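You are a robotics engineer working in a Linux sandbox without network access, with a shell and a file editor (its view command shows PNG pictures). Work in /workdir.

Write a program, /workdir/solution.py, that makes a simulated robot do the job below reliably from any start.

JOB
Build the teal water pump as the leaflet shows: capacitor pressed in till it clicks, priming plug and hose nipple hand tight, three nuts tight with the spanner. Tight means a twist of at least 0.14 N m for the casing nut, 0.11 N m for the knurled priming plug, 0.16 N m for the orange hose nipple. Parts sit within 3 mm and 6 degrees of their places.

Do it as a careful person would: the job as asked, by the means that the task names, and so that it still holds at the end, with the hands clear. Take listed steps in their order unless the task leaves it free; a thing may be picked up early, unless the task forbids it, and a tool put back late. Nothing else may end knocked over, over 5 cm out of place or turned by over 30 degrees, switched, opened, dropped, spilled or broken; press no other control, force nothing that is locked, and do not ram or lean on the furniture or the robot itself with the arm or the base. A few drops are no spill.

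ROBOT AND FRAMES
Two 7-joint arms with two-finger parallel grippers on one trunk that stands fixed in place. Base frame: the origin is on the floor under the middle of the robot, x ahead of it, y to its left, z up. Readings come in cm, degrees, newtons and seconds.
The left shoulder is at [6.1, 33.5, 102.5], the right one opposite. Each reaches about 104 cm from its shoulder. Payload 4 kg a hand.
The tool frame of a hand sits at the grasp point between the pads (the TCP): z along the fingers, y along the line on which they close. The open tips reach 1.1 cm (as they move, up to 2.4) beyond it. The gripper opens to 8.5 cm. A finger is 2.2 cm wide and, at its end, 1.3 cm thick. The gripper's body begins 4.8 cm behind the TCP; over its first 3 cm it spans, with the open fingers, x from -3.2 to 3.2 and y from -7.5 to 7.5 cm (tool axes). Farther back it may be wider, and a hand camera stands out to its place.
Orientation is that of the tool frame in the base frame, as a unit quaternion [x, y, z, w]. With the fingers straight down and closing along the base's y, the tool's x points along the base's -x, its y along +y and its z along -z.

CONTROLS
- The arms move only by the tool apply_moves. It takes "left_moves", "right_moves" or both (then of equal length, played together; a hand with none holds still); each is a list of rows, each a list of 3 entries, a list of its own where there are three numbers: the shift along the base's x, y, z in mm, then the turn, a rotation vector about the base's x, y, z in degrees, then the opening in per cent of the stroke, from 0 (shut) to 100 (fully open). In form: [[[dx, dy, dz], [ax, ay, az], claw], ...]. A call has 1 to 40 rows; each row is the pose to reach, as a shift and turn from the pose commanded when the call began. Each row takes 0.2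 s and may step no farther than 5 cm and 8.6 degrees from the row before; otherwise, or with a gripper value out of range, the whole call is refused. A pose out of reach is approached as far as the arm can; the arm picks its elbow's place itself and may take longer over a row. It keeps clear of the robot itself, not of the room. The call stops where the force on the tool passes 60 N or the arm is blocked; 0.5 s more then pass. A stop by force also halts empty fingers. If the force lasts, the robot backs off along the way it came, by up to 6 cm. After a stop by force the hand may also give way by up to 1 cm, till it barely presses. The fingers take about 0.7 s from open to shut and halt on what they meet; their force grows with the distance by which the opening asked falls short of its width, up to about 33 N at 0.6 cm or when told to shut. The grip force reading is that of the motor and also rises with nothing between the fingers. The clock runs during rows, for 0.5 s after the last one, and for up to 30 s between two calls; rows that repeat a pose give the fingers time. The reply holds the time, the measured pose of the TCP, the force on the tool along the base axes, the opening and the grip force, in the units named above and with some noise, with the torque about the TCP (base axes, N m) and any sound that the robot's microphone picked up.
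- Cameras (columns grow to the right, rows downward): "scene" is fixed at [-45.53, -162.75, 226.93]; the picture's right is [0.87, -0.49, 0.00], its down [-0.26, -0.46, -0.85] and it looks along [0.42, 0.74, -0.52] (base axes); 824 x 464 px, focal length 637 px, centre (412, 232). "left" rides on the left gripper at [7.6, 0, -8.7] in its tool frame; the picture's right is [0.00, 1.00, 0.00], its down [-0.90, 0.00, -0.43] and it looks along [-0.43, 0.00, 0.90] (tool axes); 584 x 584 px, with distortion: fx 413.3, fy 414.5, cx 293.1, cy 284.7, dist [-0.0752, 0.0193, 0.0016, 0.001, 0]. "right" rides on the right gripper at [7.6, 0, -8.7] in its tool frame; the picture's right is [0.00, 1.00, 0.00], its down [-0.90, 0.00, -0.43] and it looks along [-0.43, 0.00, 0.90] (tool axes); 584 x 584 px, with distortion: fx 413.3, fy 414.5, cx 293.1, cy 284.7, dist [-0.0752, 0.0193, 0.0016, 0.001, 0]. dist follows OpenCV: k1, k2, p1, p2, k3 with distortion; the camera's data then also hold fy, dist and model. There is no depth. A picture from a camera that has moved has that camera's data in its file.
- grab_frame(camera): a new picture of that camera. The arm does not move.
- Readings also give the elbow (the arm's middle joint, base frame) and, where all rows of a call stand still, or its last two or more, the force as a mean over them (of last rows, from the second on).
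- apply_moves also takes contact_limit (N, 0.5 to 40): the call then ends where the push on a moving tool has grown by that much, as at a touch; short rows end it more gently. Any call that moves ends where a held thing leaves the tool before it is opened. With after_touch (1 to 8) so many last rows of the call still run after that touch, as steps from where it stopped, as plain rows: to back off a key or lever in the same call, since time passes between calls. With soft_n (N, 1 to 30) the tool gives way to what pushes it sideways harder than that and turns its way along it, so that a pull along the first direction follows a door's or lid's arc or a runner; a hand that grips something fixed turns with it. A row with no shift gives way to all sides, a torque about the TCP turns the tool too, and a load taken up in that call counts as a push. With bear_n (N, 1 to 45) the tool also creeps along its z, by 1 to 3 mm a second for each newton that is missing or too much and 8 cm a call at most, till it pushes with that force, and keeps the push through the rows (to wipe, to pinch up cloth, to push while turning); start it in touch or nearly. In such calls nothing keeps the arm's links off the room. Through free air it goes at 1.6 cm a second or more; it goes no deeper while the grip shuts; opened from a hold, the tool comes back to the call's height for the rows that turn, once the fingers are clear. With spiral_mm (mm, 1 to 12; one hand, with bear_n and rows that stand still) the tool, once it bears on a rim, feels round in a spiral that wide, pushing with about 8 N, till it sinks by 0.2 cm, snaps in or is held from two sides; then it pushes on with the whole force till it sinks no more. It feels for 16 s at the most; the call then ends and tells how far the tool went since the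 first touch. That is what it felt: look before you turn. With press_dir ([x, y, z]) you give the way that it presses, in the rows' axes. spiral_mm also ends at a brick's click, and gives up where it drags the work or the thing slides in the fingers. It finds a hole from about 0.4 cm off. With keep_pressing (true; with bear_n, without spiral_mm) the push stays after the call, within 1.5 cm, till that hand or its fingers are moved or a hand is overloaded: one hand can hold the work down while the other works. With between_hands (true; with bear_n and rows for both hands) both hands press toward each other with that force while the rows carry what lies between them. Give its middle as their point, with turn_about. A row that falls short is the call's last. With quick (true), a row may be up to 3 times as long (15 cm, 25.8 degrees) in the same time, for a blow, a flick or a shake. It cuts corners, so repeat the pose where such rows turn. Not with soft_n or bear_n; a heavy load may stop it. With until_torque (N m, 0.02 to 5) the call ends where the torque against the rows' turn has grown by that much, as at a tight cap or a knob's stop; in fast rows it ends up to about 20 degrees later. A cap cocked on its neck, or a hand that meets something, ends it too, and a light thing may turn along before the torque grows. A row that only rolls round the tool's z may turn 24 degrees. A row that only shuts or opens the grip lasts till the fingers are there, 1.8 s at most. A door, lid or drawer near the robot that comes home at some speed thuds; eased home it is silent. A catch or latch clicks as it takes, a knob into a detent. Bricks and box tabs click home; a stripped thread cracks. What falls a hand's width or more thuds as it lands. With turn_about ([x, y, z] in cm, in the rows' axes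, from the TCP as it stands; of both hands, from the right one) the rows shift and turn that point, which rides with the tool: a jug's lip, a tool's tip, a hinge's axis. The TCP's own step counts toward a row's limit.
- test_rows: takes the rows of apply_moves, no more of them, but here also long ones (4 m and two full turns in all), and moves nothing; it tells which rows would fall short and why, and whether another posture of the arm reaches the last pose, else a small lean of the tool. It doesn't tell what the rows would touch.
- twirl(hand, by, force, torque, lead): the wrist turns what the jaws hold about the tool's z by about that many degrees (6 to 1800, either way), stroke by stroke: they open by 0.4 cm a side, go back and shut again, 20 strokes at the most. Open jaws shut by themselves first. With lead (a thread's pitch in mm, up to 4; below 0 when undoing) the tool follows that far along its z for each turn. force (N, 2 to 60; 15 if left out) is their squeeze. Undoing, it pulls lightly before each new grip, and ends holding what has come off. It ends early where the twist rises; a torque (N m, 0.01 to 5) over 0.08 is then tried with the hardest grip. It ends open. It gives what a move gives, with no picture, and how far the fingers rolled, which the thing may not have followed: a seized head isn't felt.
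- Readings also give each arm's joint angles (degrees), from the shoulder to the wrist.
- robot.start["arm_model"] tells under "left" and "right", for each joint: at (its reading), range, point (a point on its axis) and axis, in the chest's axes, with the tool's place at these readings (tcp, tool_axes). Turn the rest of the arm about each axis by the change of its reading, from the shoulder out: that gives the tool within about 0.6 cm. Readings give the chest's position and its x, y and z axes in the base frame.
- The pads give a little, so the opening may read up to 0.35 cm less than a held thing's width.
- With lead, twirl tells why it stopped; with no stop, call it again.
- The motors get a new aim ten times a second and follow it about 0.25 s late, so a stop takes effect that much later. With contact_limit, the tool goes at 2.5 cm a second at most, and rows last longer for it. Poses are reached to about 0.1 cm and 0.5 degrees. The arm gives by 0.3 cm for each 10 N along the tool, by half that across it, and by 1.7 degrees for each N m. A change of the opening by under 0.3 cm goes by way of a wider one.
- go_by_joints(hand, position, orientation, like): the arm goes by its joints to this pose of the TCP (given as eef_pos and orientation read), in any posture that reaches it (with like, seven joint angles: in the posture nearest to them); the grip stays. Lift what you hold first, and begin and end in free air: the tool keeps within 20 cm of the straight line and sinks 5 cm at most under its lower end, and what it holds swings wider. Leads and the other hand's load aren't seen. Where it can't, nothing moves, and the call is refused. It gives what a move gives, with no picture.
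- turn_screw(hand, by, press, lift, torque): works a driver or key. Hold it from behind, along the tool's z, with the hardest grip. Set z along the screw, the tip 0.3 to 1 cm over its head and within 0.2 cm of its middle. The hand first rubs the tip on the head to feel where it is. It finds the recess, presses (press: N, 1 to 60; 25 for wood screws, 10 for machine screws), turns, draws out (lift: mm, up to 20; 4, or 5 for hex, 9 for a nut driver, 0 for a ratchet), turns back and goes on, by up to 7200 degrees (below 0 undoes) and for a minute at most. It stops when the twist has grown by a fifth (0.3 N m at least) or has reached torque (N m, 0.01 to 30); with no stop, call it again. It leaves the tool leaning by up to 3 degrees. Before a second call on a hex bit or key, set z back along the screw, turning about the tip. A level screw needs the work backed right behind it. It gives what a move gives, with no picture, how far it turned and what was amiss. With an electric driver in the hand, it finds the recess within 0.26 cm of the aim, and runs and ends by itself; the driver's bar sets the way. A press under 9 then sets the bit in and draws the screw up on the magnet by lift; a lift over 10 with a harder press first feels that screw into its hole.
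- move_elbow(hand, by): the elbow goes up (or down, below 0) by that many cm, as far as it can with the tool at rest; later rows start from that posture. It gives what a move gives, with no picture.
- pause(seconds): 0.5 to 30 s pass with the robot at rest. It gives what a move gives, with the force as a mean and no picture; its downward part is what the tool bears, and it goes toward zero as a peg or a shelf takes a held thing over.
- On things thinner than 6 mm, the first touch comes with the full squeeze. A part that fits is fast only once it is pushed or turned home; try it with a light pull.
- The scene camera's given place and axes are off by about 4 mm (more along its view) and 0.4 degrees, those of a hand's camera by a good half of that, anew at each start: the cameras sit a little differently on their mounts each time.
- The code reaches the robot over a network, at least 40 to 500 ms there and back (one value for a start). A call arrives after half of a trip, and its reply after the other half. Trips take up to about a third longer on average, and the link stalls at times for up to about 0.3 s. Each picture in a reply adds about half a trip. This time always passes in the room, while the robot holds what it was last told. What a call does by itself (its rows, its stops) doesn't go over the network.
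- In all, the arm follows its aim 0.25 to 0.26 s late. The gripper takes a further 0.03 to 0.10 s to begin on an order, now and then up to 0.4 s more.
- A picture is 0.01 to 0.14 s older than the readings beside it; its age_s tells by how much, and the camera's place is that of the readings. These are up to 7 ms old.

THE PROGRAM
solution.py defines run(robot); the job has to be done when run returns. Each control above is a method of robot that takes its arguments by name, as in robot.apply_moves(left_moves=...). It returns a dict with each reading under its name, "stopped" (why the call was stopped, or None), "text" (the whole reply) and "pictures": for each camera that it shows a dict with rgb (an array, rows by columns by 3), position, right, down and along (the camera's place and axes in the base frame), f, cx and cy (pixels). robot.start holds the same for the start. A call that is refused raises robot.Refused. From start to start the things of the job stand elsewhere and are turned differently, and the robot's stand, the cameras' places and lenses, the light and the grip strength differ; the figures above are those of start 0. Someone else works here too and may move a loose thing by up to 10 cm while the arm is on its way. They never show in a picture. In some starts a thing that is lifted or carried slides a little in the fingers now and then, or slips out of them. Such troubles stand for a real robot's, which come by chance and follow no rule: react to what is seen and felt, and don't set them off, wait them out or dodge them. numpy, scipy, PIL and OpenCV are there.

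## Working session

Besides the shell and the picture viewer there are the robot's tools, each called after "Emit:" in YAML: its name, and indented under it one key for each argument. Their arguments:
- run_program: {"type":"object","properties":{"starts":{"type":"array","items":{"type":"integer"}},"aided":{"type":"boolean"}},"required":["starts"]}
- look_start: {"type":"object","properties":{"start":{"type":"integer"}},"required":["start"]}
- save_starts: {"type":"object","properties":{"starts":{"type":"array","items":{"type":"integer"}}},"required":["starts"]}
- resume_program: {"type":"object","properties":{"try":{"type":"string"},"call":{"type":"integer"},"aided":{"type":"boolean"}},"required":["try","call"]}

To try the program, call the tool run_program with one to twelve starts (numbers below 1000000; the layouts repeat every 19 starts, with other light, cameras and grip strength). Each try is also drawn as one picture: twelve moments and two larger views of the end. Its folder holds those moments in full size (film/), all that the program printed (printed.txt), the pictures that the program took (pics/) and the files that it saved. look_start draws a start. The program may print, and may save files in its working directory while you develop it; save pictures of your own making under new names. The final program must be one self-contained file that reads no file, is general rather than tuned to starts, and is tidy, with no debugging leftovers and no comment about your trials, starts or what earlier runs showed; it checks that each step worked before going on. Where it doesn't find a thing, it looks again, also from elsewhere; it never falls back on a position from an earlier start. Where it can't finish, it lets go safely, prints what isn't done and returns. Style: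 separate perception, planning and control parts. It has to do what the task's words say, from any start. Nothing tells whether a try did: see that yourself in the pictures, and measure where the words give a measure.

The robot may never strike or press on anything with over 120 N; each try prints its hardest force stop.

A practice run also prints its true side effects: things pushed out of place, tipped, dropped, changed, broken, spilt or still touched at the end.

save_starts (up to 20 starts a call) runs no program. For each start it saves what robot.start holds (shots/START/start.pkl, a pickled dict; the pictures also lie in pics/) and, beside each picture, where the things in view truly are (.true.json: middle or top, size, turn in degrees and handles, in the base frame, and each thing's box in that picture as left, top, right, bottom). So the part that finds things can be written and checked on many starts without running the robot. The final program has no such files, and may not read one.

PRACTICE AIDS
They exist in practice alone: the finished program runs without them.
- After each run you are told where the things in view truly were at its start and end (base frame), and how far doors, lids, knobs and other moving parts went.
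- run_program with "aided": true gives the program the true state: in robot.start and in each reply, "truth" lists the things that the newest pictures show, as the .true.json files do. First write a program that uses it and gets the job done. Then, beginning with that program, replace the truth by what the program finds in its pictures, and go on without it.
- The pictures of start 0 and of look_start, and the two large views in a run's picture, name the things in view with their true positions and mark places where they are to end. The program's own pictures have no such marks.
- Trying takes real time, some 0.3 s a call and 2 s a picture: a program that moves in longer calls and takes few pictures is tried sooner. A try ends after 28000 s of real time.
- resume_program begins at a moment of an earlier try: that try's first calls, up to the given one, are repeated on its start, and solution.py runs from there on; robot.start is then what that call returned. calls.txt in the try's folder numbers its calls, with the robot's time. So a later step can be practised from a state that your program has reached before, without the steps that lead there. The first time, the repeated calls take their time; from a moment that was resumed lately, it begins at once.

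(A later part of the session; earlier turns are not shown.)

```bash
cd /workdir; cat dev/src/10_head.py dev/src/20_parts.py
```

```text
"""Builds the teal water pump of the leaflet with the left arm.

Lengths are in cm and angles in degrees.  A pose is a 4 x 4 matrix in the base frame.
"""
import copy
import itertools
from dataclasses import dataclass, field, replace

import cv2
import numpy as np
from scipy.ndimage import maximum_filter
from scipy.optimize import least_squares
from scipy.spatial.transform import Rotation

UP = np.array([0.0, 0.0, 1.0])


class Failed(Exception):
    """A step of the job did not work."""


class Dropped(Failed):
    """The held thing has left the fingers."""


# ======================================================================================
# Geometry
# ======================================================================================

def unit(v):
    return np.asarray(v, float) / np.linalg.norm(v, axis=-1, keepdims=True)


def wrap(angle, period=360.0):
    return (angle + period / 2) % period - period / 2


def polar(radius, angle, z=0.0):
    return np.array([radius * np.cos(np.radians(angle)), radius * np.sin(np.radians(angle)), z])


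def bearing_of(v):
    return float(np.degrees(np.arctan2(v[1], v[0])))


def turn(axis, angle):
    return Rotation.from_rotvec(unit(axis) * angle, degrees=True).as_matrix()


def frame(position=(0, 0, 0), rotation=None):
    pose = np.eye(4)
    pose[:3, 3] = position
    if rotation is not None:
        pose[:3, :3] = rotation
    return pose


def upright(position, yaw=0.0):
    return frame(position, turn(UP, yaw))


def inverse(pose):
    return frame(-pose[:3, :3].T @ pose[:3, 3], pose[:3, :3].T)


def place(pose, points):
    return np.asarray(points, float) @ pose[:3, :3].T + pose[:3, 3]


def shifted(pose, shift):
    return frame(pose[:3, 3] + shift, pose[:3, :3])


def raised(pose, height):
    return shifted(pose, UP * height)


def turned(pose, angle, centre, axis=UP):
    rotation = turn(axis, angle)
    return frame(centre + rotation @ (pose[:3, 3] - centre), rotation @ pose[:3, :3])


def yaw_of(pose):
    return bearing_of(pose[:3, 0])


def lean_of(pose):
    return float(np.degrees(np.arccos(np.clip(pose[2, 2], -1, 1))))


def tipping(pose):
    """The turn about its foot that has brought a thing from upright to its slight lean."""
    rotation = Rotation.from_rotvec(np.cross(UP, pose[:3, 2])).as_matrix()
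    return frame(pose[:3, 3] - rotation @ pose[:3, 3], rotation)


def turn_between(start, end):
    return Rotation.from_matrix(end[:3, :3] @ start[:3, :3].T).as_rotvec(degrees=True)


def gap(a, b):
    """Level distance between two poses."""
    return float(np.linalg.norm(a[:2, 3] - b[:2, 3]))


def hand_axes(yaw, tilt=0.0):
    """Fingers down, leaning by tilt toward yaw, the camera on the side they lean to."""
    return turn(UP, yaw) @ turn([0, 1, 0], -tilt) @ np.diag([1.0, -1.0, -1.0])


def tip_reach(width):
    """How far the finger tips stand beyond the tool point at an opening."""
    return float(np.sqrt(5.75 ** 2 - (width / 2 - 0.55) ** 2) - 3.3)


def finger_boxes(width):
    """Boxes in the tool's frame that hold the fingers and their links, as ranges of x, y and z."""
    half, tip = width / 2, tip_reach(width)
    boxes = np.array([[(-1.15, 1.15), (half - 0.05, half + 1.4), (tip - 4.0, tip + 0.05)],
                      [(-1.5, 1.5), (half + 0.4, half + 2.6), (tip - 5.6, tip - 3.2)],
                      [(-2.0, 2.0), (1.6, half + 2.6), (-6.3, tip - 5.2)]])
    return np.vstack([boxes, boxes * [[1], [-1], [1]]])


def box_points(box, count=2):
    return np.array(list(itertools.product(*(np.linspace(*span, count) for span in box))))


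# ======================================================================================
# The parts: each in its own frame, z up from its foot
# ======================================================================================

STUD_CIRCLE = 5.6
STUD_ANGLES = (0.0, 120.0, -120.0)
STUD_TOP = 14.88
SHAFT_TOP = 16.4
CUP = np.array([-7.63, 0.0, 6.55])
PLUG_PORT = polar(5.6, -60.0, 4.97)
NIPPLE_PORT = np.array([0.0, 0.0, 6.15])


@dataclass
class Outline:
    """Edges of a part as points with their directions; rods add view-dependent sides."""
    points: np.ndarray = field(default_factory=lambda: np.zeros((0, 3)))
    tangents: np.ndarray = field(default_factory=lambda: np.zeros((0, 3)))
    rods: tuple = ()

    def __add__(self, other):
        return Outline(np.vstack([self.points, other.points]),
                       np.vstack([self.tangents, other.tangents]), self.rods + other.rods)

    def moved(self, pose):
        rods = tuple((place(pose, a), place(pose, b), r) for a, b, r in self.rods)
        return Outline(place(pose, self.points), self.tangents @ pose[:3, :3].T, rods)

    def seen_from(self, eye):
        points, tangents = [self.points], [self.tangents]
        for a, b, radius in self.rods:
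            if abs(unit(b - a) @ unit(eye - a)) > 0.98:
                continue
            side = radius * unit(np.cross(b - a, eye - a))
            for sign in (-1, 1):
                line = path([a + sign * side, b + sign * side])
                points.append(line.points)
                tangents.append(line.tangents)
        return np.vstack(points), np.vstack(tangents)


def ring(radius, z, centre=(0, 0, 0), arc=(0.0, 360.0)):
    count = max(4, int((18 + 9 * radius) * (arc[1] - arc[0]) / 360))
    angles = arc[0] + (np.arange(count) + 0.5) / count * (arc[1] - arc[0])
    return Outline(np.array([polar(radius, a, z) + [centre[0], centre[1], 0] for a in angles]),
                   np.array([polar(1, a + 90) for a in angles]))


def path(corners, step=0.25):
    outline = Outline()
    for a, b in zip(np.array(corners[:-1], float), np.array(corners[1:], float)):
        count = max(3, int(np.linalg.norm(b - a) / step))
        along = (np.arange(count)[:, None] + 0.5) / count
        outline += Outline(a + along * (b - a), np.tile(unit(b - a), (count, 1)))
    return outline


def rod(radius, low, high, centre=(0, 0, 0)):
    return Outline(rods=((np.array([centre[0], centre[1], low]),
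                          np.array([centre[0], centre[1], high]), radius),))


@dataclass
class Solid:
    """A part from any side: its edges, and the cylinders (radius, low, high) that hide some of them."""
    edges: Outline
    cylinders: tuple
    reversible: bool = False    # whether it serves either way up

    def seen_from(self, eye):
        points, tangents = self.edges.seen_from(eye)
        probes = points[:, None] + unit(eye - points)[:, None] * np.geomspace(0.1, 9, 24)[:, None]
        radius, z = np.hypot(probes[..., 0], probes[..., 1]), probes[..., 2]
        hidden = np.any([(radius < r - 0.02) & (z > low) & (z < high) for r, low, high in self.cylinders], (0, 2))
        return points[~hidden], tangents[~hidden]


def lathed(*cylinders, bore=0.0, reversible=False):
    edges = [rod(r, low, high) + ring(r, low) + ring(r, high) for r, low, high in cylinders]
    edges += [ring(bore, z) for z in (cylinders[0][1], cylinders[-1][2]) if bore]
    return Solid(sum(edges, Outline()), cylinders, reversible)


def hexagon(across_flats, z):
    """A hexagon with a corner on the x axis."""
    return path([polar(across_flats / np.sqrt(3), 60 * k, z) for k in range(7)], 0.15)


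def threefold(outline):
    return sum((outline.moved(upright((0, 0, 0), a)) for a in STUD_ANGLES), Outline())


def ear(z):
    centre = (STUD_CIRCLE, 0, 0)
    return ring(0.467, z, centre) + ring(0.98, z, centre, (-80, 80))


def flatted(radius, flat, z):
    """A circle with a flat that faces -y."""
    half = np.degrees(np.arccos(flat / radius))
    return (ring(radius, z, arc=(half - 90, 270 - half))
            + path([polar(radius, -90 - half, z), polar(radius, half - 90, z)], 0.08))


def vanes():
    """The hollow sides of the impeller's six vanes."""
    curve = path([polar(r, 6.3 + 57 * np.log(r / 2), 0.98) for r in np.linspace(1.3, 2.75, 4)])
    return sum((curve.moved(upright((0, 0, 0), a)) for a in range(0, 360, 60)), Outline())


@dataclass(eq=False)
class Part:
    name: str
    outline: Outline
    circles: tuple          # (radius, z) of the edges round its axis that give it away
    radius: float
    height: float
    rest: float             # how high its foot stands over the bench when laid out
    period: float = 0.0     # the turn after which it looks the same; 0 for a round part
    colour: str = "grey"
    spots: tuple = ()       # (radius, z) of the faces that show that colour
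    skirt: Outline = field(default_factory=Outline)     # edges that show only while it is held
    sure: float = 0.43      # the score of its outline that proves a find
    solid: Solid = None     # its shape, if it can tumble

    @property
    def extent(self):
        return float(np.linalg.norm(self.outline.points[:, :2], axis=1).max())

    @property
    def body(self):
        """Points whose hull holds the part."""
        return np.vstack([self.outline.points, self.outline.points * [1, 1, 0]])

    def upended(self, pose):
        return pose @ frame(UP * self.height, turn([1, 0, 0], 180))


def crowned(part, height, below=Outline()):
    """The pump as it looks from above with a part uppermost."""
    return Part("pump", STUDS + below + part.outline.moved(frame(UP * height)),
                tuple((r, z + height) for r, z in part.circles), HOUSING.radius, STUD_TOP, 0.0, 120,
                part.colour, tuple((r, z + height) for r, z in part.spots))


STUDS = threefold(ring(0.3, STUD_TOP, (STUD_CIRCLE, 0, 0)) + rod(0.4, 13.6, 14.7, (STUD_CIRCLE, 0, 0)))
CUP_RIM = ring(1.55, 6.5, CUP) + ring(1.83, 6.57, CUP)
HOUSING_RIM = (ring(4.34, 11.08) + ring(4.67, 11.12)
               + threefold(ring(0.92, 11.13, (STUD_CIRCLE, 0, 0), (-120, 120))))
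FINS = ring(5.7, 0.0) + ring(5.7, 9.5)
OUTLET = ring(1.2, 4.2, polar(6.6, -60.0))
CAPACITOR_LEADS = ring(0.2, 5.85) + ring(0.45, 5.85) + ring(0.7, 5.85)
CAPACITOR_LETTERS = ring(1.5, 4.4) + ring(1.5, 4.7) + ring(1.5, 5.0)
SHIELD_RIM = threefold(ear(1.59) + ring(4.7, 1.6, arc=(18, 102))) + ring(3.5, 2.05)
STUD_END = ring(0.3, 0.0)
SHAFT_END = flatted(0.555, 0.42, 13.4)
NUT_EDGES = sum((path([polar(0.75, a, 0.05), polar(0.75, a, 0.6)], 0.1) for a in range(0, 360, 60)),
                hexagon(1.3, 0.0) + hexagon(1.3, 0.64) + ring(0.4, 0.0) + ring(0.4, 0.64))
SPANNER_RING = ring(1.02, 0.8) + ring(0.73, 0.8)
SPANNER_SHANK = sum((path([(1.4, s * 0.66, 0.55), (4.0, s * 0.55, 0.55), (10.5, s * 0.62, 0.55),
                           (13.4, s * 0.82, 0.55)], 0.4) for s in (-1, 1)), Outline())

HOUSING = Part("housing", HOUSING_RIM + ring(2.24, 9.6) + CUP_RIM + STUDS,
               ((4.34, 11.08), (4.67, 11.12), (2.24, 9.6)), 5.6, STUD_TOP, 0.0, 360)
CAPACITOR = Part("capacitor", ring(1.48, 5.7) + rod(1.5, 2.8, 5.5), ((1.48, 5.7),), 1.5, 5.8, 1.8,
                 0, "white", ((1.2, 5.7),), ring(1.5, 0.05, arc=(-50, 50)) + ring(1.5, 0.05, arc=(-45, 45)),
                 solid=lathed((1.5, 0.03, 5.75)))
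ROTOR = Part("rotor", ring(1.37, 6.85) + ring(2.08, 6.8) + ring(0.77, 8.2) + ring(0.58, 8.2) + ring(0.555, 13.4)
             + rod(0.6, 8.4, 11.3) + rod(2.2, 2.0, 6.4), ((1.37, 6.85), (2.08, 6.8), (0.555, 13.4)),
             2.2, 13.4, 1.6, 0, "grey", ((1.7, 6.85),), sure=0.35,
             solid=lathed((0.58, 0.1, 1.78), (2.22, 1.78, 6.65), (0.8, 6.65, 8.17), (0.58, 8.17, 13.4)))
BEARING = Part("bearing", ring(0.6, 0.93) + ring(0.86, 0.93) + ring(1.36, 0.9) + ring(1.57, 0.9),
               ((0.6, 0.93), (0.86, 0.93), (1.36, 0.9), (1.57, 0.9)), 1.6, 1.0, 1.0, 0,
               "grey", ((1.1, 0.9),), solid=lathed((1.58, 0.05, 0.95), bore=0.6, reversible=True))
SHIELD = Part("end shield", ring(0.72, 2.63) + ring(2.04, 2.6) + ring(3.12, 2.06) + SHIELD_RIM,
              ((0.72, 2.63), (2.04, 2.6), (3.12, 2.06), (4.7, 1.6)), 4.7, 2.6, 0.0, 120,
              "grey", ((1.4, 2.6), (4.1, 1.6)))
GASKET = Part("gasket", ring(3.66, 0.2) + ring(4.49, 0.2), ((3.66, 0.2), (4.49, 0.2)), 4.5, 0.2,
              2.0, 0, "red", ((4.07, 0.2),))
SEAL = Part("shaft seal", ring(0.615, 1.39) + ring(1.2, 1.4), ((0.615, 1.39), (1.2, 1.4)), 1.2, 1.4,
            1.0, 0, "black", ((0.9, 1.4),), solid=lathed((1.2, 0, 1.4), bore=0.615, reversible=True))
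IMPELLER = Part("impeller", ring(0.7, 1.5) + ring(1.06, 1.45) + ring(2.88, 0.18) + vanes(),
                ((0.7, 1.5), (1.06, 1.45), (2.88, 0.18)), 2.9, 1.5, 1.0, 60, "brass", ((2.0, 0.4),),
                solid=lathed((2.88, 0, 0.18), (1.06, 0.18, 1.5), bore=0.62))
CASING = Part("casing", ring(1.04, 6.12) + ring(1.76, 6.1) + ring(3.7, 4.38) + ring(4.1, 3.81)
              + threefold(ear(1.0)) + ring(0.525, 4.95, PLUG_PORT) + ring(0.92, 4.93, PLUG_PORT),
              ((1.04, 6.12), (1.76, 6.1), (4.1, 3.81)), 4.6, 6.2, 0.0, 360, "teal", ((2.8, 4.4),))
NUT = Part("nut", ring(0.4, 0.64) + hexagon(1.3, 0.58), ((0.4, 0.64), (0.68, 0.58)), 0.75, 0.65, 1.2,
           60, "grey", ((0.53, 0.64),), solid=Solid(NUT_EDGES, ((0.66, 0.0, 0.64),), reversible=True))
PLUG = Part("priming plug", ring(1.0, 2.18) + rod(1.1, 1.0, 2.0), ((1.04, 2.18),), 1.1, 2.2, 1.0, 0,
            "brass", ((0.3, 2.2), (0.7, 2.2), (0.85, 0.95), (0.2, 0.2)), solid=lathed((0.44, 0, 0.8), (1.06, 0.8, 2.16)))
NIPPLE = Part("hose nipple", ring(0.575, 4.71) + ring(0.82, 4.71) + ring(1.6, 2.28),
              ((0.575, 4.71), (0.82, 4.71), (1.6, 2.28)), 1.65, 4.7, 0.9, 0, "red", ((1.3, 2.3),),
              solid=lathed((0.98, 0.04, 0.9), (1.63, 0.9, 2.3), (0.87, 2.3, 4.7), bore=0.575))
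SPANNER = Part("spanner", SPANNER_RING + SPANNER_SHANK
               + ring(1.46, 0.6, (15.05, -0.1, 0), (80, 150)) + ring(1.46, 0.6, (15.05, -0.1, 0), (215, 300)),
               ((1.02, 0.8), (0.73, 0.8)), 1.05, 0.9, 1.3, 360, "grey", ((0.88, 0.8),))

SHIELDED = crowned(SHIELD, 10.8)
GASKETED = crowned(GASKET, 12.4, SHIELD_RIM.moved(frame(UP * 10.8)))
CLOSED = crowned(CASING, 12.58)
```

```bash
cd /workdir; cat dev/src/30_percept.py
```

```text
# ======================================================================================
# Perception
# ======================================================================================

def edge_field(image):
    """Edges as ridges of height about 1, their direction doubled so that polarity drops out."""
    smooth = cv2.GaussianBlur(image, (0, 0), 0.7)
    gx, gy = (cv2.Sobel(smooth, cv2.CV_32F, *order, scale=1 / 8) for order in ((1, 0), (0, 1)))
    xx, yy, xy = (gx * gx).sum(2), (gy * gy).sum(2), (gx * gy).sum(2)
    peak = cv2.GaussianBlur(cv2.dilate(xx + yy, np.ones((3, 3))), (0, 0), 1.0)
    return np.dstack([xx - yy, 2 * xy]) / (peak + 30.0)[..., None]


def sample(image, pixels):
    grid = np.clip(pixels, -9, 9999).astype(np.float32).reshape(-1, pixels.shape[-2], 2)
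    return cv2.remap(image, grid, None, cv2.INTER_LINEAR).reshape(*pixels.shape[:-1], -1)


class View:
    """A picture of the hand camera with the camera's place."""

    def __init__(self, picture, tool, width, mount):
        self.rgb = self.layers = picture["rgb"]
        self.matrix = np.array([[picture["f"], 0, picture["cx"]],
                                [0, picture.get("fy", picture["f"]), picture["cy"]], [0, 0, 1.0]])
        self.dist = np.array(picture.get("dist", np.zeros(5)), float)
        axes = np.array([picture["right"], picture["down"], picture["along"]]).T
        self.given = frame(picture["position"], Rotation.from_matrix(axes).as_matrix())
        self.tool, self.width = tool, width
        self.correct(mount)
        self.fields = {}
        self.white = self.cast()

    def correct(self, mount):
        self.pose = self.given @ mount
        self.eye = self.pose[:3, 3]
        self.clear = self.clear_of_fingers()

    def clear_of_fingers(self):
        mask = np.ones(self.rgb.shape[:2], np.float32)
        for box in finger_boxes(self.width):
            self.paint(mask, place(self.tool, box_points(box)), 0)
        mask[-42:] = 0
        return mask

    def paint(self, mask, points, value):
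        cv2.fillConvexPoly(mask, cv2.convexHull(self.project(points).round().astype(np.int32)), value)

    def masked(self, points, clear):
        """The same view with the patch round some points hidden or uncovered."""
        view = copy.copy(self)
        view.clear, view.fields = self.clear.copy(), {}
        view.paint(view.clear, points, float(clear))
        return view

    def tinted(self):
        """The same view with edges that go by colour rather than by brightness."""
        view = copy.copy(self)
        r, g, b = cv2.split(cv2.GaussianBlur(self.rgb.astype(np.float32), (0, 0), 0.6) + 12)
        view.layers, view.fields = np.dstack([0.3 * g, 150 * np.log(r / g), 150 * np.log(g / b)]), {}
        return view

    def cast(self):
        """The picture's colour cast, from the grey fingers."""
        fingers = self.rgb[cv2.erode(1 - self.clear, np.ones((15, 15))) > 0][::7].astype(float) + 1
        return np.median(fingers / fingers[:, 1:2], axis=0)

    def project(self, points):
        local = (points - self.eye) @ self.pose[:3, :3]
        depth = np.maximum(local[..., 2], 0.5)
        x, y = np.clip(local[..., 0] / depth, -1.5, 1.5), np.clip(local[..., 1] / depth, -1.5, 1.5)
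        k1, k2, p1, p2, k3 = self.dist
        r2 = x * x + y * y
        gain = 1 + r2 * (k1 + r2 * (k2 + r2 * k3))
        u = x * gain + 2 * p1 * x * y + p2 * (r2 + 2 * x * x)
        v = y * gain + p1 * (r2 + 2 * y * y) + 2 * p2 * x * y
        return np.stack([u * self.matrix[0, 0] + self.matrix[0, 2],
                         v * self.matrix[1, 1] + self.matrix[1, 2]], -1)

    def rays(self, pixels):
        """Directions of pixels in the camera's axes."""
        flat = cv2.undistortPoints(np.reshape(pixels, (-1, 1, 2)).astype(float), self.matrix, self.dist)
        return np.c_[flat[:, 0], np.ones(len(flat))]

    def pixels_per_cm(self, point):
        return self.matrix[0, 0] / np.linalg.norm(point - self.eye)

    def edges(self, blur=0):
        """The edge field, blurred by so many pixels, and the finger mask as a third layer."""
        if blur not in self.fields:
            if blur:
                edges = cv2.GaussianBlur(self.edges()[..., :2], (0, 0), blur) * np.hypot(1, blur * 0.8)
            else:
                edges = edge_field(self.layers.astype(np.float32)) * self.clear[..., None]
            self.fields[blur] = np.dstack([edges, self.clear]).astype(np.float32)
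        return self.fields[blur]

    def plan(self, xs, ys, z):
        """The picture as seen on a level plane, with its mask; rows go with x, columns with y."""
        grid = np.stack(np.broadcast_arrays(xs[:, None], ys[None, :], z), -1)
        pixels = self.project(grid)
        return sample(self.rgb, pixels).astype(np.float32), sample(self.clear, pixels)[..., 0]


def calibrate(views):
    """The camera's true place on its mount, from features that several views share."""
    sift = cv2.SIFT_create(contrastThreshold=0.015, enable_precise_upscale=True)
    features = []
    for view in views:
        grey = cv2.cvtColor(view.rgb, cv2.COLOR_RGB2GRAY)
        mask = cv2.erode(view.clear, np.ones((15, 15))).astype(np.uint8)
        points, descriptors = sift.detectAndCompute(grey, mask)
        features.append((view.rays([p.pt for p in points]), descriptors))
    pairs = []
    for (i, (rays_i, desc_i)), (j, (rays_j, desc_j)) in itertools.combinations(enumerate(features), 2):
        for best, second in cv2.BFMatcher().knnMatch(desc_i, desc_j, k=2):
            if best.distance < 0.75 * second.distance:
                pairs.append((i, j, rays_i[best.queryIdx], rays_j[best.trainIdx]))
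    if len(pairs) < 100:
        raise Failed("too few features to calibrate the hand camera")
    first, second, rays_a, rays_b = (np.array(column) for column in zip(*pairs))
    given = np.array([view.given for view in views])

    def mount_of(x):
        return frame(x[:3], Rotation.from_rotvec(x[3:], degrees=True).as_matrix())

    def misses(x):
        poses = given @ mount_of(x)
        a = np.einsum("nij,nj->ni", poses[first, :3, :3], rays_a)
        b = np.einsum("nij,nj->ni", poses[second, :3, :3], rays_b)
        base = poses[second, :3, 3] - poses[first, :3, 3]
        spread = np.sqrt((np.cross(base, a) ** 2).sum(1) + (np.cross(base, b) ** 2).sum(1))
        return np.r_[views[0].matrix[0, 0] * (np.cross(a, b) * base).sum(1) / spread, x]

    x = np.zeros(6)
    for scale in (3.0, 1.0, 0.4):
        x = least_squares(misses, x, loss="cauchy", f_scale=scale).x
    return mount_of(x)


def agreement(views, outline, poses, blur=0.0):
    """How well the outline lies on the pictures' edges at each pose: about 0 to 1."""
    poses = np.reshape(poses, (-1, 4, 4))
    total, weight = np.zeros(len(poses)), np.zeros(len(poses))
    for view in views:
        points, tangents = outline.seen_from(place(inverse(poses[0]), view.eye))
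        axes = poses[:, :3, :3].transpose(0, 2, 1)
        world = points @ axes + poses[:, None, :3, 3]
        pixels = view.project(world)
        along = view.project(world + 0.01 * tangents @ axes) - pixels
        u, v = along[..., 0], along[..., 1]
        level = min(6, int(round(blur * view.pixels_per_cm(poses[0, :3, 3]))))
        found = sample(view.edges(level), pixels)
        match = (found[..., 0] * (v * v - u * u) - found[..., 1] * 2 * u * v) / (u * u + v * v + 1e-12)
        total += match.mean(1)
        weight += found[..., 2].mean(1)
    return total / np.maximum(weight, 0.6)


def refine(views, outline, pose, spread, pull=0.0, axes=np.eye(3)):
    """Fits an outline near a pose.

    spread: how far it may be off along and about the axes, six numbers.
    pull: how strongly the fit is drawn back to the given pose.
    """
    rng = np.random.default_rng(0)
    spread = np.array(spread, float)
    centre = place(pose, outline.seen_from(UP + 99)[0].mean(0))
    free = spread > 0
    mean, scatter = np.zeros(free.sum()), np.eye(free.sum()) * 0.5
    count = 40 * free.sum()

    def poses_of(steps):
        full = np.zeros((len(steps), 6))
        full[:, free] = steps * spread[free]
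        rotations = Rotation.from_rotvec(full[:, 3:] @ axes.T, degrees=True).as_matrix()
        poses = np.tile(np.eye(4), (len(steps), 1, 1))
        poses[:, :3, :3] = rotations @ pose[:3, :3]
        poses[:, :3, 3] = centre + rotations @ (pose[:3, 3] - centre) + full[:, :3] @ axes.T
        return poses

    for blur in (0.3, 0.2, 0.12, 0.06, 0.04, 0.0, 0.0, 0.0, 0.0, 0.0):
        steps = mean + rng.standard_normal((count, len(mean))) @ scatter.T
        steps[0] = mean
        scores = agreement(views, outline, poses_of(steps), blur * min(0.6, spread[:3].max()))
        scores -= pull * (steps ** 2).sum(1)
        elite = steps[np.argsort(-scores)[:count // 8]]
        mean = elite.mean(0)
        scatter = np.linalg.cholesky(0.85 * np.atleast_2d(np.cov(elite.T)) + 0.15 * scatter @ scatter.T)
    best = poses_of(mean[None])[0]
    return best, float(agreement(views, outline, best)[0])


def best_yaw(views, outline, pose, period, blur=0.1):
    options = [turned(pose, a, pose[:3, 3], pose[:3, 2]) for a in np.arange(-period / 2, period / 2, 1.0)]
    return options[int(np.argmax(agreement(views, Outline(outline.points, outline.tangents), options, blur)))]


def colour_share(views, part, pose):
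    """The share of the part's faces that show its colour; glare counts as half."""
    if not part.spots:
        return 1.0
    points = place(pose, np.vstack([ring(r, z).points for r, z in part.spots]))
    shares = []
    for view in views:
        pixels = view.project(points)
        seen = sample(view.clear, pixels)[:, 0] > 0.9
        if seen.sum() < 5:
            continue
        r, g, b = ((sample(view.rgb, pixels)[seen] + 1.0) / view.white).T
        level = np.median(view.rgb[:340:8, ::8])
        neutral = (r < 1.35 * b) & (g < 1.35 * r)
        tests = {"grey": neutral, "white": neutral & (g > 1.2 * level),
                 "black": (r < 1.5 * b) & (g < 1.4 * r) & (g < 1.1 * level),
                 "red": r > 1.3 * g, "teal": g > 1.3 * r, "brass": (g > 1.25 * b) & (r / g < 1.12 + 0.12 * g / b)}
        shares.append(np.maximum(tests[part.colour], 0.5 * (g > 235)).mean())
    return float(np.mean(shares)) if shares else 0.0


def circle_peaks(views, part, foot, area, count):
    """Places in an area (x from, x to, y from, y to) where the part's circles show."""
    step = 0.1 if part.radius < 2.5 else 0.15
    pad = max(r for r, _ in part.circles) + 0.5
    xs, ys = (np.arange(low - pad, high + pad, step) for low, high in (area[:2], area[2:]))
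    total, weight = np.zeros((2, len(xs), len(ys)), np.float32)
    for view in views:
        plans = {}
        for radius, z in part.circles:
            key = round(z / 0.3)
            if key not in plans:
                image, clear = view.plan(xs, ys, foot + z)
                clear = cv2.erode(clear, np.ones((5, 5)))
                plans[key] = edge_field(image) * clear[..., None], clear
            edges, clear = plans[key]
            half = int(radius / step) + 4
            row, column = np.mgrid[-half:half + 1, -half:half + 1] * step
            band = np.exp(-0.5 * ((np.hypot(row, column) - radius) / (0.7 * step)) ** 2)
            band /= band.sum()
            angle = 2 * np.arctan2(row, column)
            total += cv2.filter2D(edges[..., 0], -1, band * np.cos(angle))
            total += cv2.filter2D(edges[..., 1], -1, band * np.sin(angle))
            weight += cv2.filter2D(clear, -1, band)
    score = total / (weight + 0.5 * len(part.circles))
    inside = (((xs >= area[0]) & (xs <= area[1]))[:, None] & (ys >= area[2]) & (ys <= area[3]))
    peaks = np.argwhere((score == maximum_filter(score, 7)) & inside)
    peaks = peaks[np.argsort(-score[tuple(peaks.T)])[:count]]
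    return [np.array([xs[i], ys[j], foot]) for i, j in peaks]


def showing(views, point, count):
    """The views that show a point best."""
    seen = [view for view in views if sample(view.clear, view.project(point[None]))[0, 0] > 0.5]
    return sorted(seen, key=lambda view: -unit(view.eye - point)[2] * view.pixels_per_cm(point))[:count]


def detect(views, part, foot, area, taken=(), count=6, rise=0.0):
    """Upright poses of a part in an area with their scores, the best first.

    taken: (pose, radius) of places that belong to other things.
    rise: how far the height of its foot is in doubt.
    """
    found = []
    spots = [spot for spot in circle_peaks(views, part, foot, area, 8 * count)
             if all(gap(frame(spot), pose) > radius for pose, radius in taken)
             and colour_share(views, part, frame(spot)) > 0.3]
    for spot in spots[:count]:
        near = showing(views, spot + UP * part.circles[0][1], 4)
        if not near:
            continue
        pose = frame(spot)
        if part.period:
            pose = best_yaw(near, part.outline, pose, part.period)
        spin = min(10.0, 12.0 / part.radius) if part.period else 0.0
        pose, score = refine(near, part.outline, pose, (0.2, 0.2, rise, 0, 0, spin))
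        if all(gap(pose, other) > part.radius for other, _ in found):
            found.append((pose, score * min(1.0, 0.4 + colour_share(near, part, pose))))
    return sorted(found, key=lambda item: -item[1])


def around(pose, reach):
    return pose[0, 3] - reach, pose[0, 3] + reach, pose[1, 3] - reach, pose[1, 3] + reach


def in_hand(view, part, held):
    """The pose of a held part in the tool's frame, and its score; it may have slid between the pads."""
    expected, axes = view.tool @ held, view.tool[:3, :3]
    if part is ROTOR:
        view = view.masked(place(expected, ring(0.9, part.height).points), clear=True)
    spread = (0.15, 0.15, 0.12, 1, 1.5, 4.0 if part.period else 0.0)
    outline = part.outline + part.skirt
    pose, score = refine([view], outline, expected, spread, 0.01, axes)
    pads = place(view.tool, [0, 0, tip_reach(view.width) - 0.8])
    slides = np.array(list(itertools.product(np.arange(-0.3, 0.31, 0.1), np.arange(-0.6, 3.01, 0.1))))
    pitches = np.arange(-16, 17, 2.0)
    options = np.repeat([[turned(expected, pitch, pads, axes[:, 1]) for pitch in pitches]], len(slides), 0)
    options[..., :3, 3] += (slides @ np.array([axes[:, 0], -UP]))[:, None]
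    options, doubts = options.reshape(-1, 4, 4), np.tile(0.006 * np.abs(pitches), len(slides))
    for index in np.argsort(doubts - agreement([view], outline, options, 0.05))[:3]:
        slid, better = refine([view], outline, options[index], spread, 0.01, axes)
        if better - doubts[index] > score + 0.1:
            pose, score = slid, better - doubts[index] - 0.1
    return inverse(view.tool) @ pose, score


def without(view, bodies):
    """The view without what some things cover."""
    for points in bodies:
        view = view.masked(points, False)
    return view


def past(view, part, held):
    """The view without what a held part covers."""
    return view if part is GASKET else without(view, [place(view.tool @ held, part.body)])


def with_flat_found(view, pose):
    """The impeller's pose turned so that its model's flat lies where its bore is filled in."""
    patch = np.array([[x, y, 1.45] for x in (-0.2, 0, 0.2) for y in (-0.54, -0.6)])
    options = [turned(pose, a, pose[:3, 3]) for a in range(0, 360, 60)]
    light = [sample(view.rgb, view.project(place(option, patch)))[:, :2].mean() for option in options]
    edge = agreement([view], path([(-0.4, -0.48, 1.42), (0.4, -0.48, 1.42)], 0.08), options, 0.03)
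    return options[int(np.argmax(light / np.max(light) + edge))]


def shaft_flat(views, rotor):
    """The direction of the flat on the shaft's end."""
    fits = [refine(views, SHAFT_END, turned(rotor, a, rotor[:3, 3]), (0.15, 0.15, 0, 0, 0, 25))
            for a in range(0, 360, 40)]
    return yaw_of(max(fits, key=lambda fit: fit[1])[0])


def sight_ring(view, spanner, stud):
    """The spanner's pose, the end of the stud that shows through its ring, and the turn of the nut."""
    spanner = refine([view], SPANNER_RING, spanner, (0.15, 0.15, 0.1, 0, 0, 0), 0.01)[0]
    end, score = refine([view], STUD_END, frame(stud), (0.3, 0.3, 0, 0, 0, 0))
    if score > 0.45:
        stud = end[:3, 3]
    yaws = np.arange(0, 60, 2.0)
    nuts = [upright(stud - UP * (STUD_TOP - NUT_FOOT), yaw) for yaw in yaws]
    wave = np.mean(agreement([view], hexagon(1.3, 0.3), nuts, 0.02) * np.exp(6j * np.radians(yaws)))
    if score > 0.45 or abs(wave) > 0.03:
        return spanner, stud, float(np.angle(wave, deg=True) / 6)
    return None


# ------------------------------------------------------------------ things that have gone astray

MAP_STEP = 0.15
MAP_XS, MAP_YS = np.arange(46.0, 91.0, MAP_STEP), np.arange(-10.0, 62.0, MAP_STEP)
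MAP_LEVEL = 1.2             # over the bench
LEANING = 25.0              # a part that leans more than this has fallen over


def is_mat(image):
    return np.hypot((image[..., 0] / image[..., 1] - 0.9) / 0.06, (image[..., 2] / image[..., 1] - 0.98) / 0.1) < 1


def is_wood(image):
    return np.hypot(image[..., 0] / image[..., 1] - 1.28, image[..., 2] / image[..., 1] - 0.7) < 0.13


def bench_map(view, bench):
    """The bench as a view shows it, with the colour cast and the exposure taken out, and its mask."""
    image, clear = view.plan(MAP_XS, MAP_YS, bench + MAP_LEVEL)
    image = (cv2.GaussianBlur(image, (0, 0), 0.7) + 4) / view.white
    return (image / np.median(image[is_mat(image) & (clear > 0.9)])).astype(np.float32), clear > 0.9


def novelties(maps, earlier, part, bench):
    """Points where something of a part's size has turned up on the bench, the plainest first."""
    found, near = [], np.ones((3, 3))
    size = min(part.radius, 2.5) / MAP_STEP
    for (now, clear), (was, _) in zip(maps, earlier):
        change = np.maximum(now - cv2.dilate(was, near), cv2.erode(was, near) - now).max(2)
        plain = is_mat(now) | is_wood(now) | (part.colour != "teal") & (now[..., 1] > 1.3 * now[..., 0])
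        density = cv2.GaussianBlur(np.clip(4 * change - 0.3, 0, 1) * (clear & ~plain), (0, 0), 0.7 * size)
        peaks = np.argwhere((density == maximum_filter(density, int(3 * size))) & (density > 0.1))
        found += [(density[i, j], np.array([MAP_XS[i], MAP_YS[j], bench])) for i, j in peaks]
    return [point for _, point in sorted(found, key=lambda item: -item[0])]


def tumbled(views, part, point):
    """The likeliest poses of a part that has fallen over near a point; the first view is from above."""
    middle, reach = point + UP * max(part.solid.cylinders)[0], 1.2 + 0.25 * max(part.height, part.radius)
    steps = np.arange(-reach, reach, min(0.3, part.radius / 5))
    middles = middle + np.array(list(itertools.product(steps, steps, [0.0])))
    angle = np.clip(60 / part.height, 4, 15)
    found = []
    for yaw, lean in [(0, 180), *itertools.product(np.arange(0, 360, angle), (65, 90, 115))]:
        rotation = turn(UP, yaw) @ turn([1, 0, 0], lean)
        poses = np.tile(frame(rotation=rotation), (len(middles), 1, 1))
        poses[:, :3, 3] = middles - rotation[:, 2] * part.height / 2
        scores = agreement(views[:1], part.solid, poses, min(0.12, part.radius / 12))
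        found.append((scores.max(), poses[scores.argmax()]))
    sight = (views[0].eye - middle) / (views[0].eye - middle)[2]
    nudges = np.arange(-0.6, 0.61, 0.12)
    fits = []
    for _, pose in found[:1] + sorted(found[1:], key=lambda item: -item[0])[:10]:
        centre = place(pose, UP * part.height / 2)
        for _ in range(2):
            options = [shifted(turned(pose, dip, centre, pose[:3, 0]), sight * rise)
                       for dip in np.arange(-12, 13, 3) for rise in np.arange(-2.6, 3.2, 0.2)]
            options = [p for p in options if place(p, part.solid.edges.points)[:, 2].min() > point[2] - 0.4]
            pose = options[agreement(views, part.solid, options, 0.07).argmax()]
            options = [pose @ frame(shift) for shift in itertools.product(nudges, nudges, nudges[3:-3:2])]
            pose = options[agreement(views, part.solid, options, 0.05).argmax()]
            centre = place(pose, UP * part.height / 2)
        fits.append(refine(views, part.solid, pose, (0.15, 0.15, 0.15, 0.7 * angle, 0.7 * angle, 0), 0.002, pose[:3, :3]))
    return fits


def red_marks(views, pose):
    """How well the capacitor's red leads and letters show where a pose has them."""
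    total = 0.0
    for view, (marks, toll) in itertools.product(views, ((CAPACITOR_LEADS, 0.04), (CAPACITOR_LETTERS, 0.0))):
        points = Solid(marks, CAPACITOR.solid.cylinders).seen_from(place(inverse(pose), view.eye))[0]
        if len(points):
            r, g, b = (sample(view.rgb, view.project(place(pose, points))) / view.white).T
            total += np.sum(((r > 1.25 * g) & (b > 0.85 * g)) - toll)
    return total


def study(views, part, point, taken):
    """The pose of a part that has come to rest near a point, whichever way up, and its score."""
    def merit(fit):
        edges = sum(len(part.solid.seen_from(place(inverse(fit[0]), view.eye))[0]) for view in views)
        return agreement(views, part.solid, fit[0])[0] * edges ** 0.25 * (0.3 + colour_share(views, part, fit[0]))

    if part is PLUG:
        views = [view.tinted() for view in views]
    area = around(frame(point), 1.5 + part.extent)
    standing = [fit for rise in (0, 1, 2) for fit in detect(views, part, point[2] + rise, area, taken, 2, 0.6)]
    fits = []
    for pose, _ in sorted(standing, key=lambda fit: -fit[1])[:2]:
        straight, tipped = (refine(views, part.outline, pose, (0.3, 0.3, 0.4, lean, lean, 4 * bool(part.period)), 0.002)
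                            for lean in (0, 10))
        fits.append(tipped if tipped[1] > straight[1] + 0.04 * bool(part.solid) else straight)
    if part.solid:
        fits += [(pose, score) for pose, score in tumbled(views, part, point)
                 if lean_of(pose) > LEANING and all(gap(pose, other) > radius for other, radius in taken)]
    if not fits:
        return None, 0.0
    pose, score = max(fits, key=merit if part.solid else lambda fit: fit[1])
    score *= min(1.0, 0.5 + colour_share(views, part, pose))
    if part is CAPACITOR:
        pose = max(pose, part.upended(pose), key=lambda option: red_marks(views, option))
    elif part.solid and part.solid.reversible and lean_of(pose) > 90:
        pose = part.upended(pose)
    if np.radians(lean_of(pose)) * part.extent < 0.13:
        pose = upright(pose[:3, 3], yaw_of(pose))
    return pose, score
```

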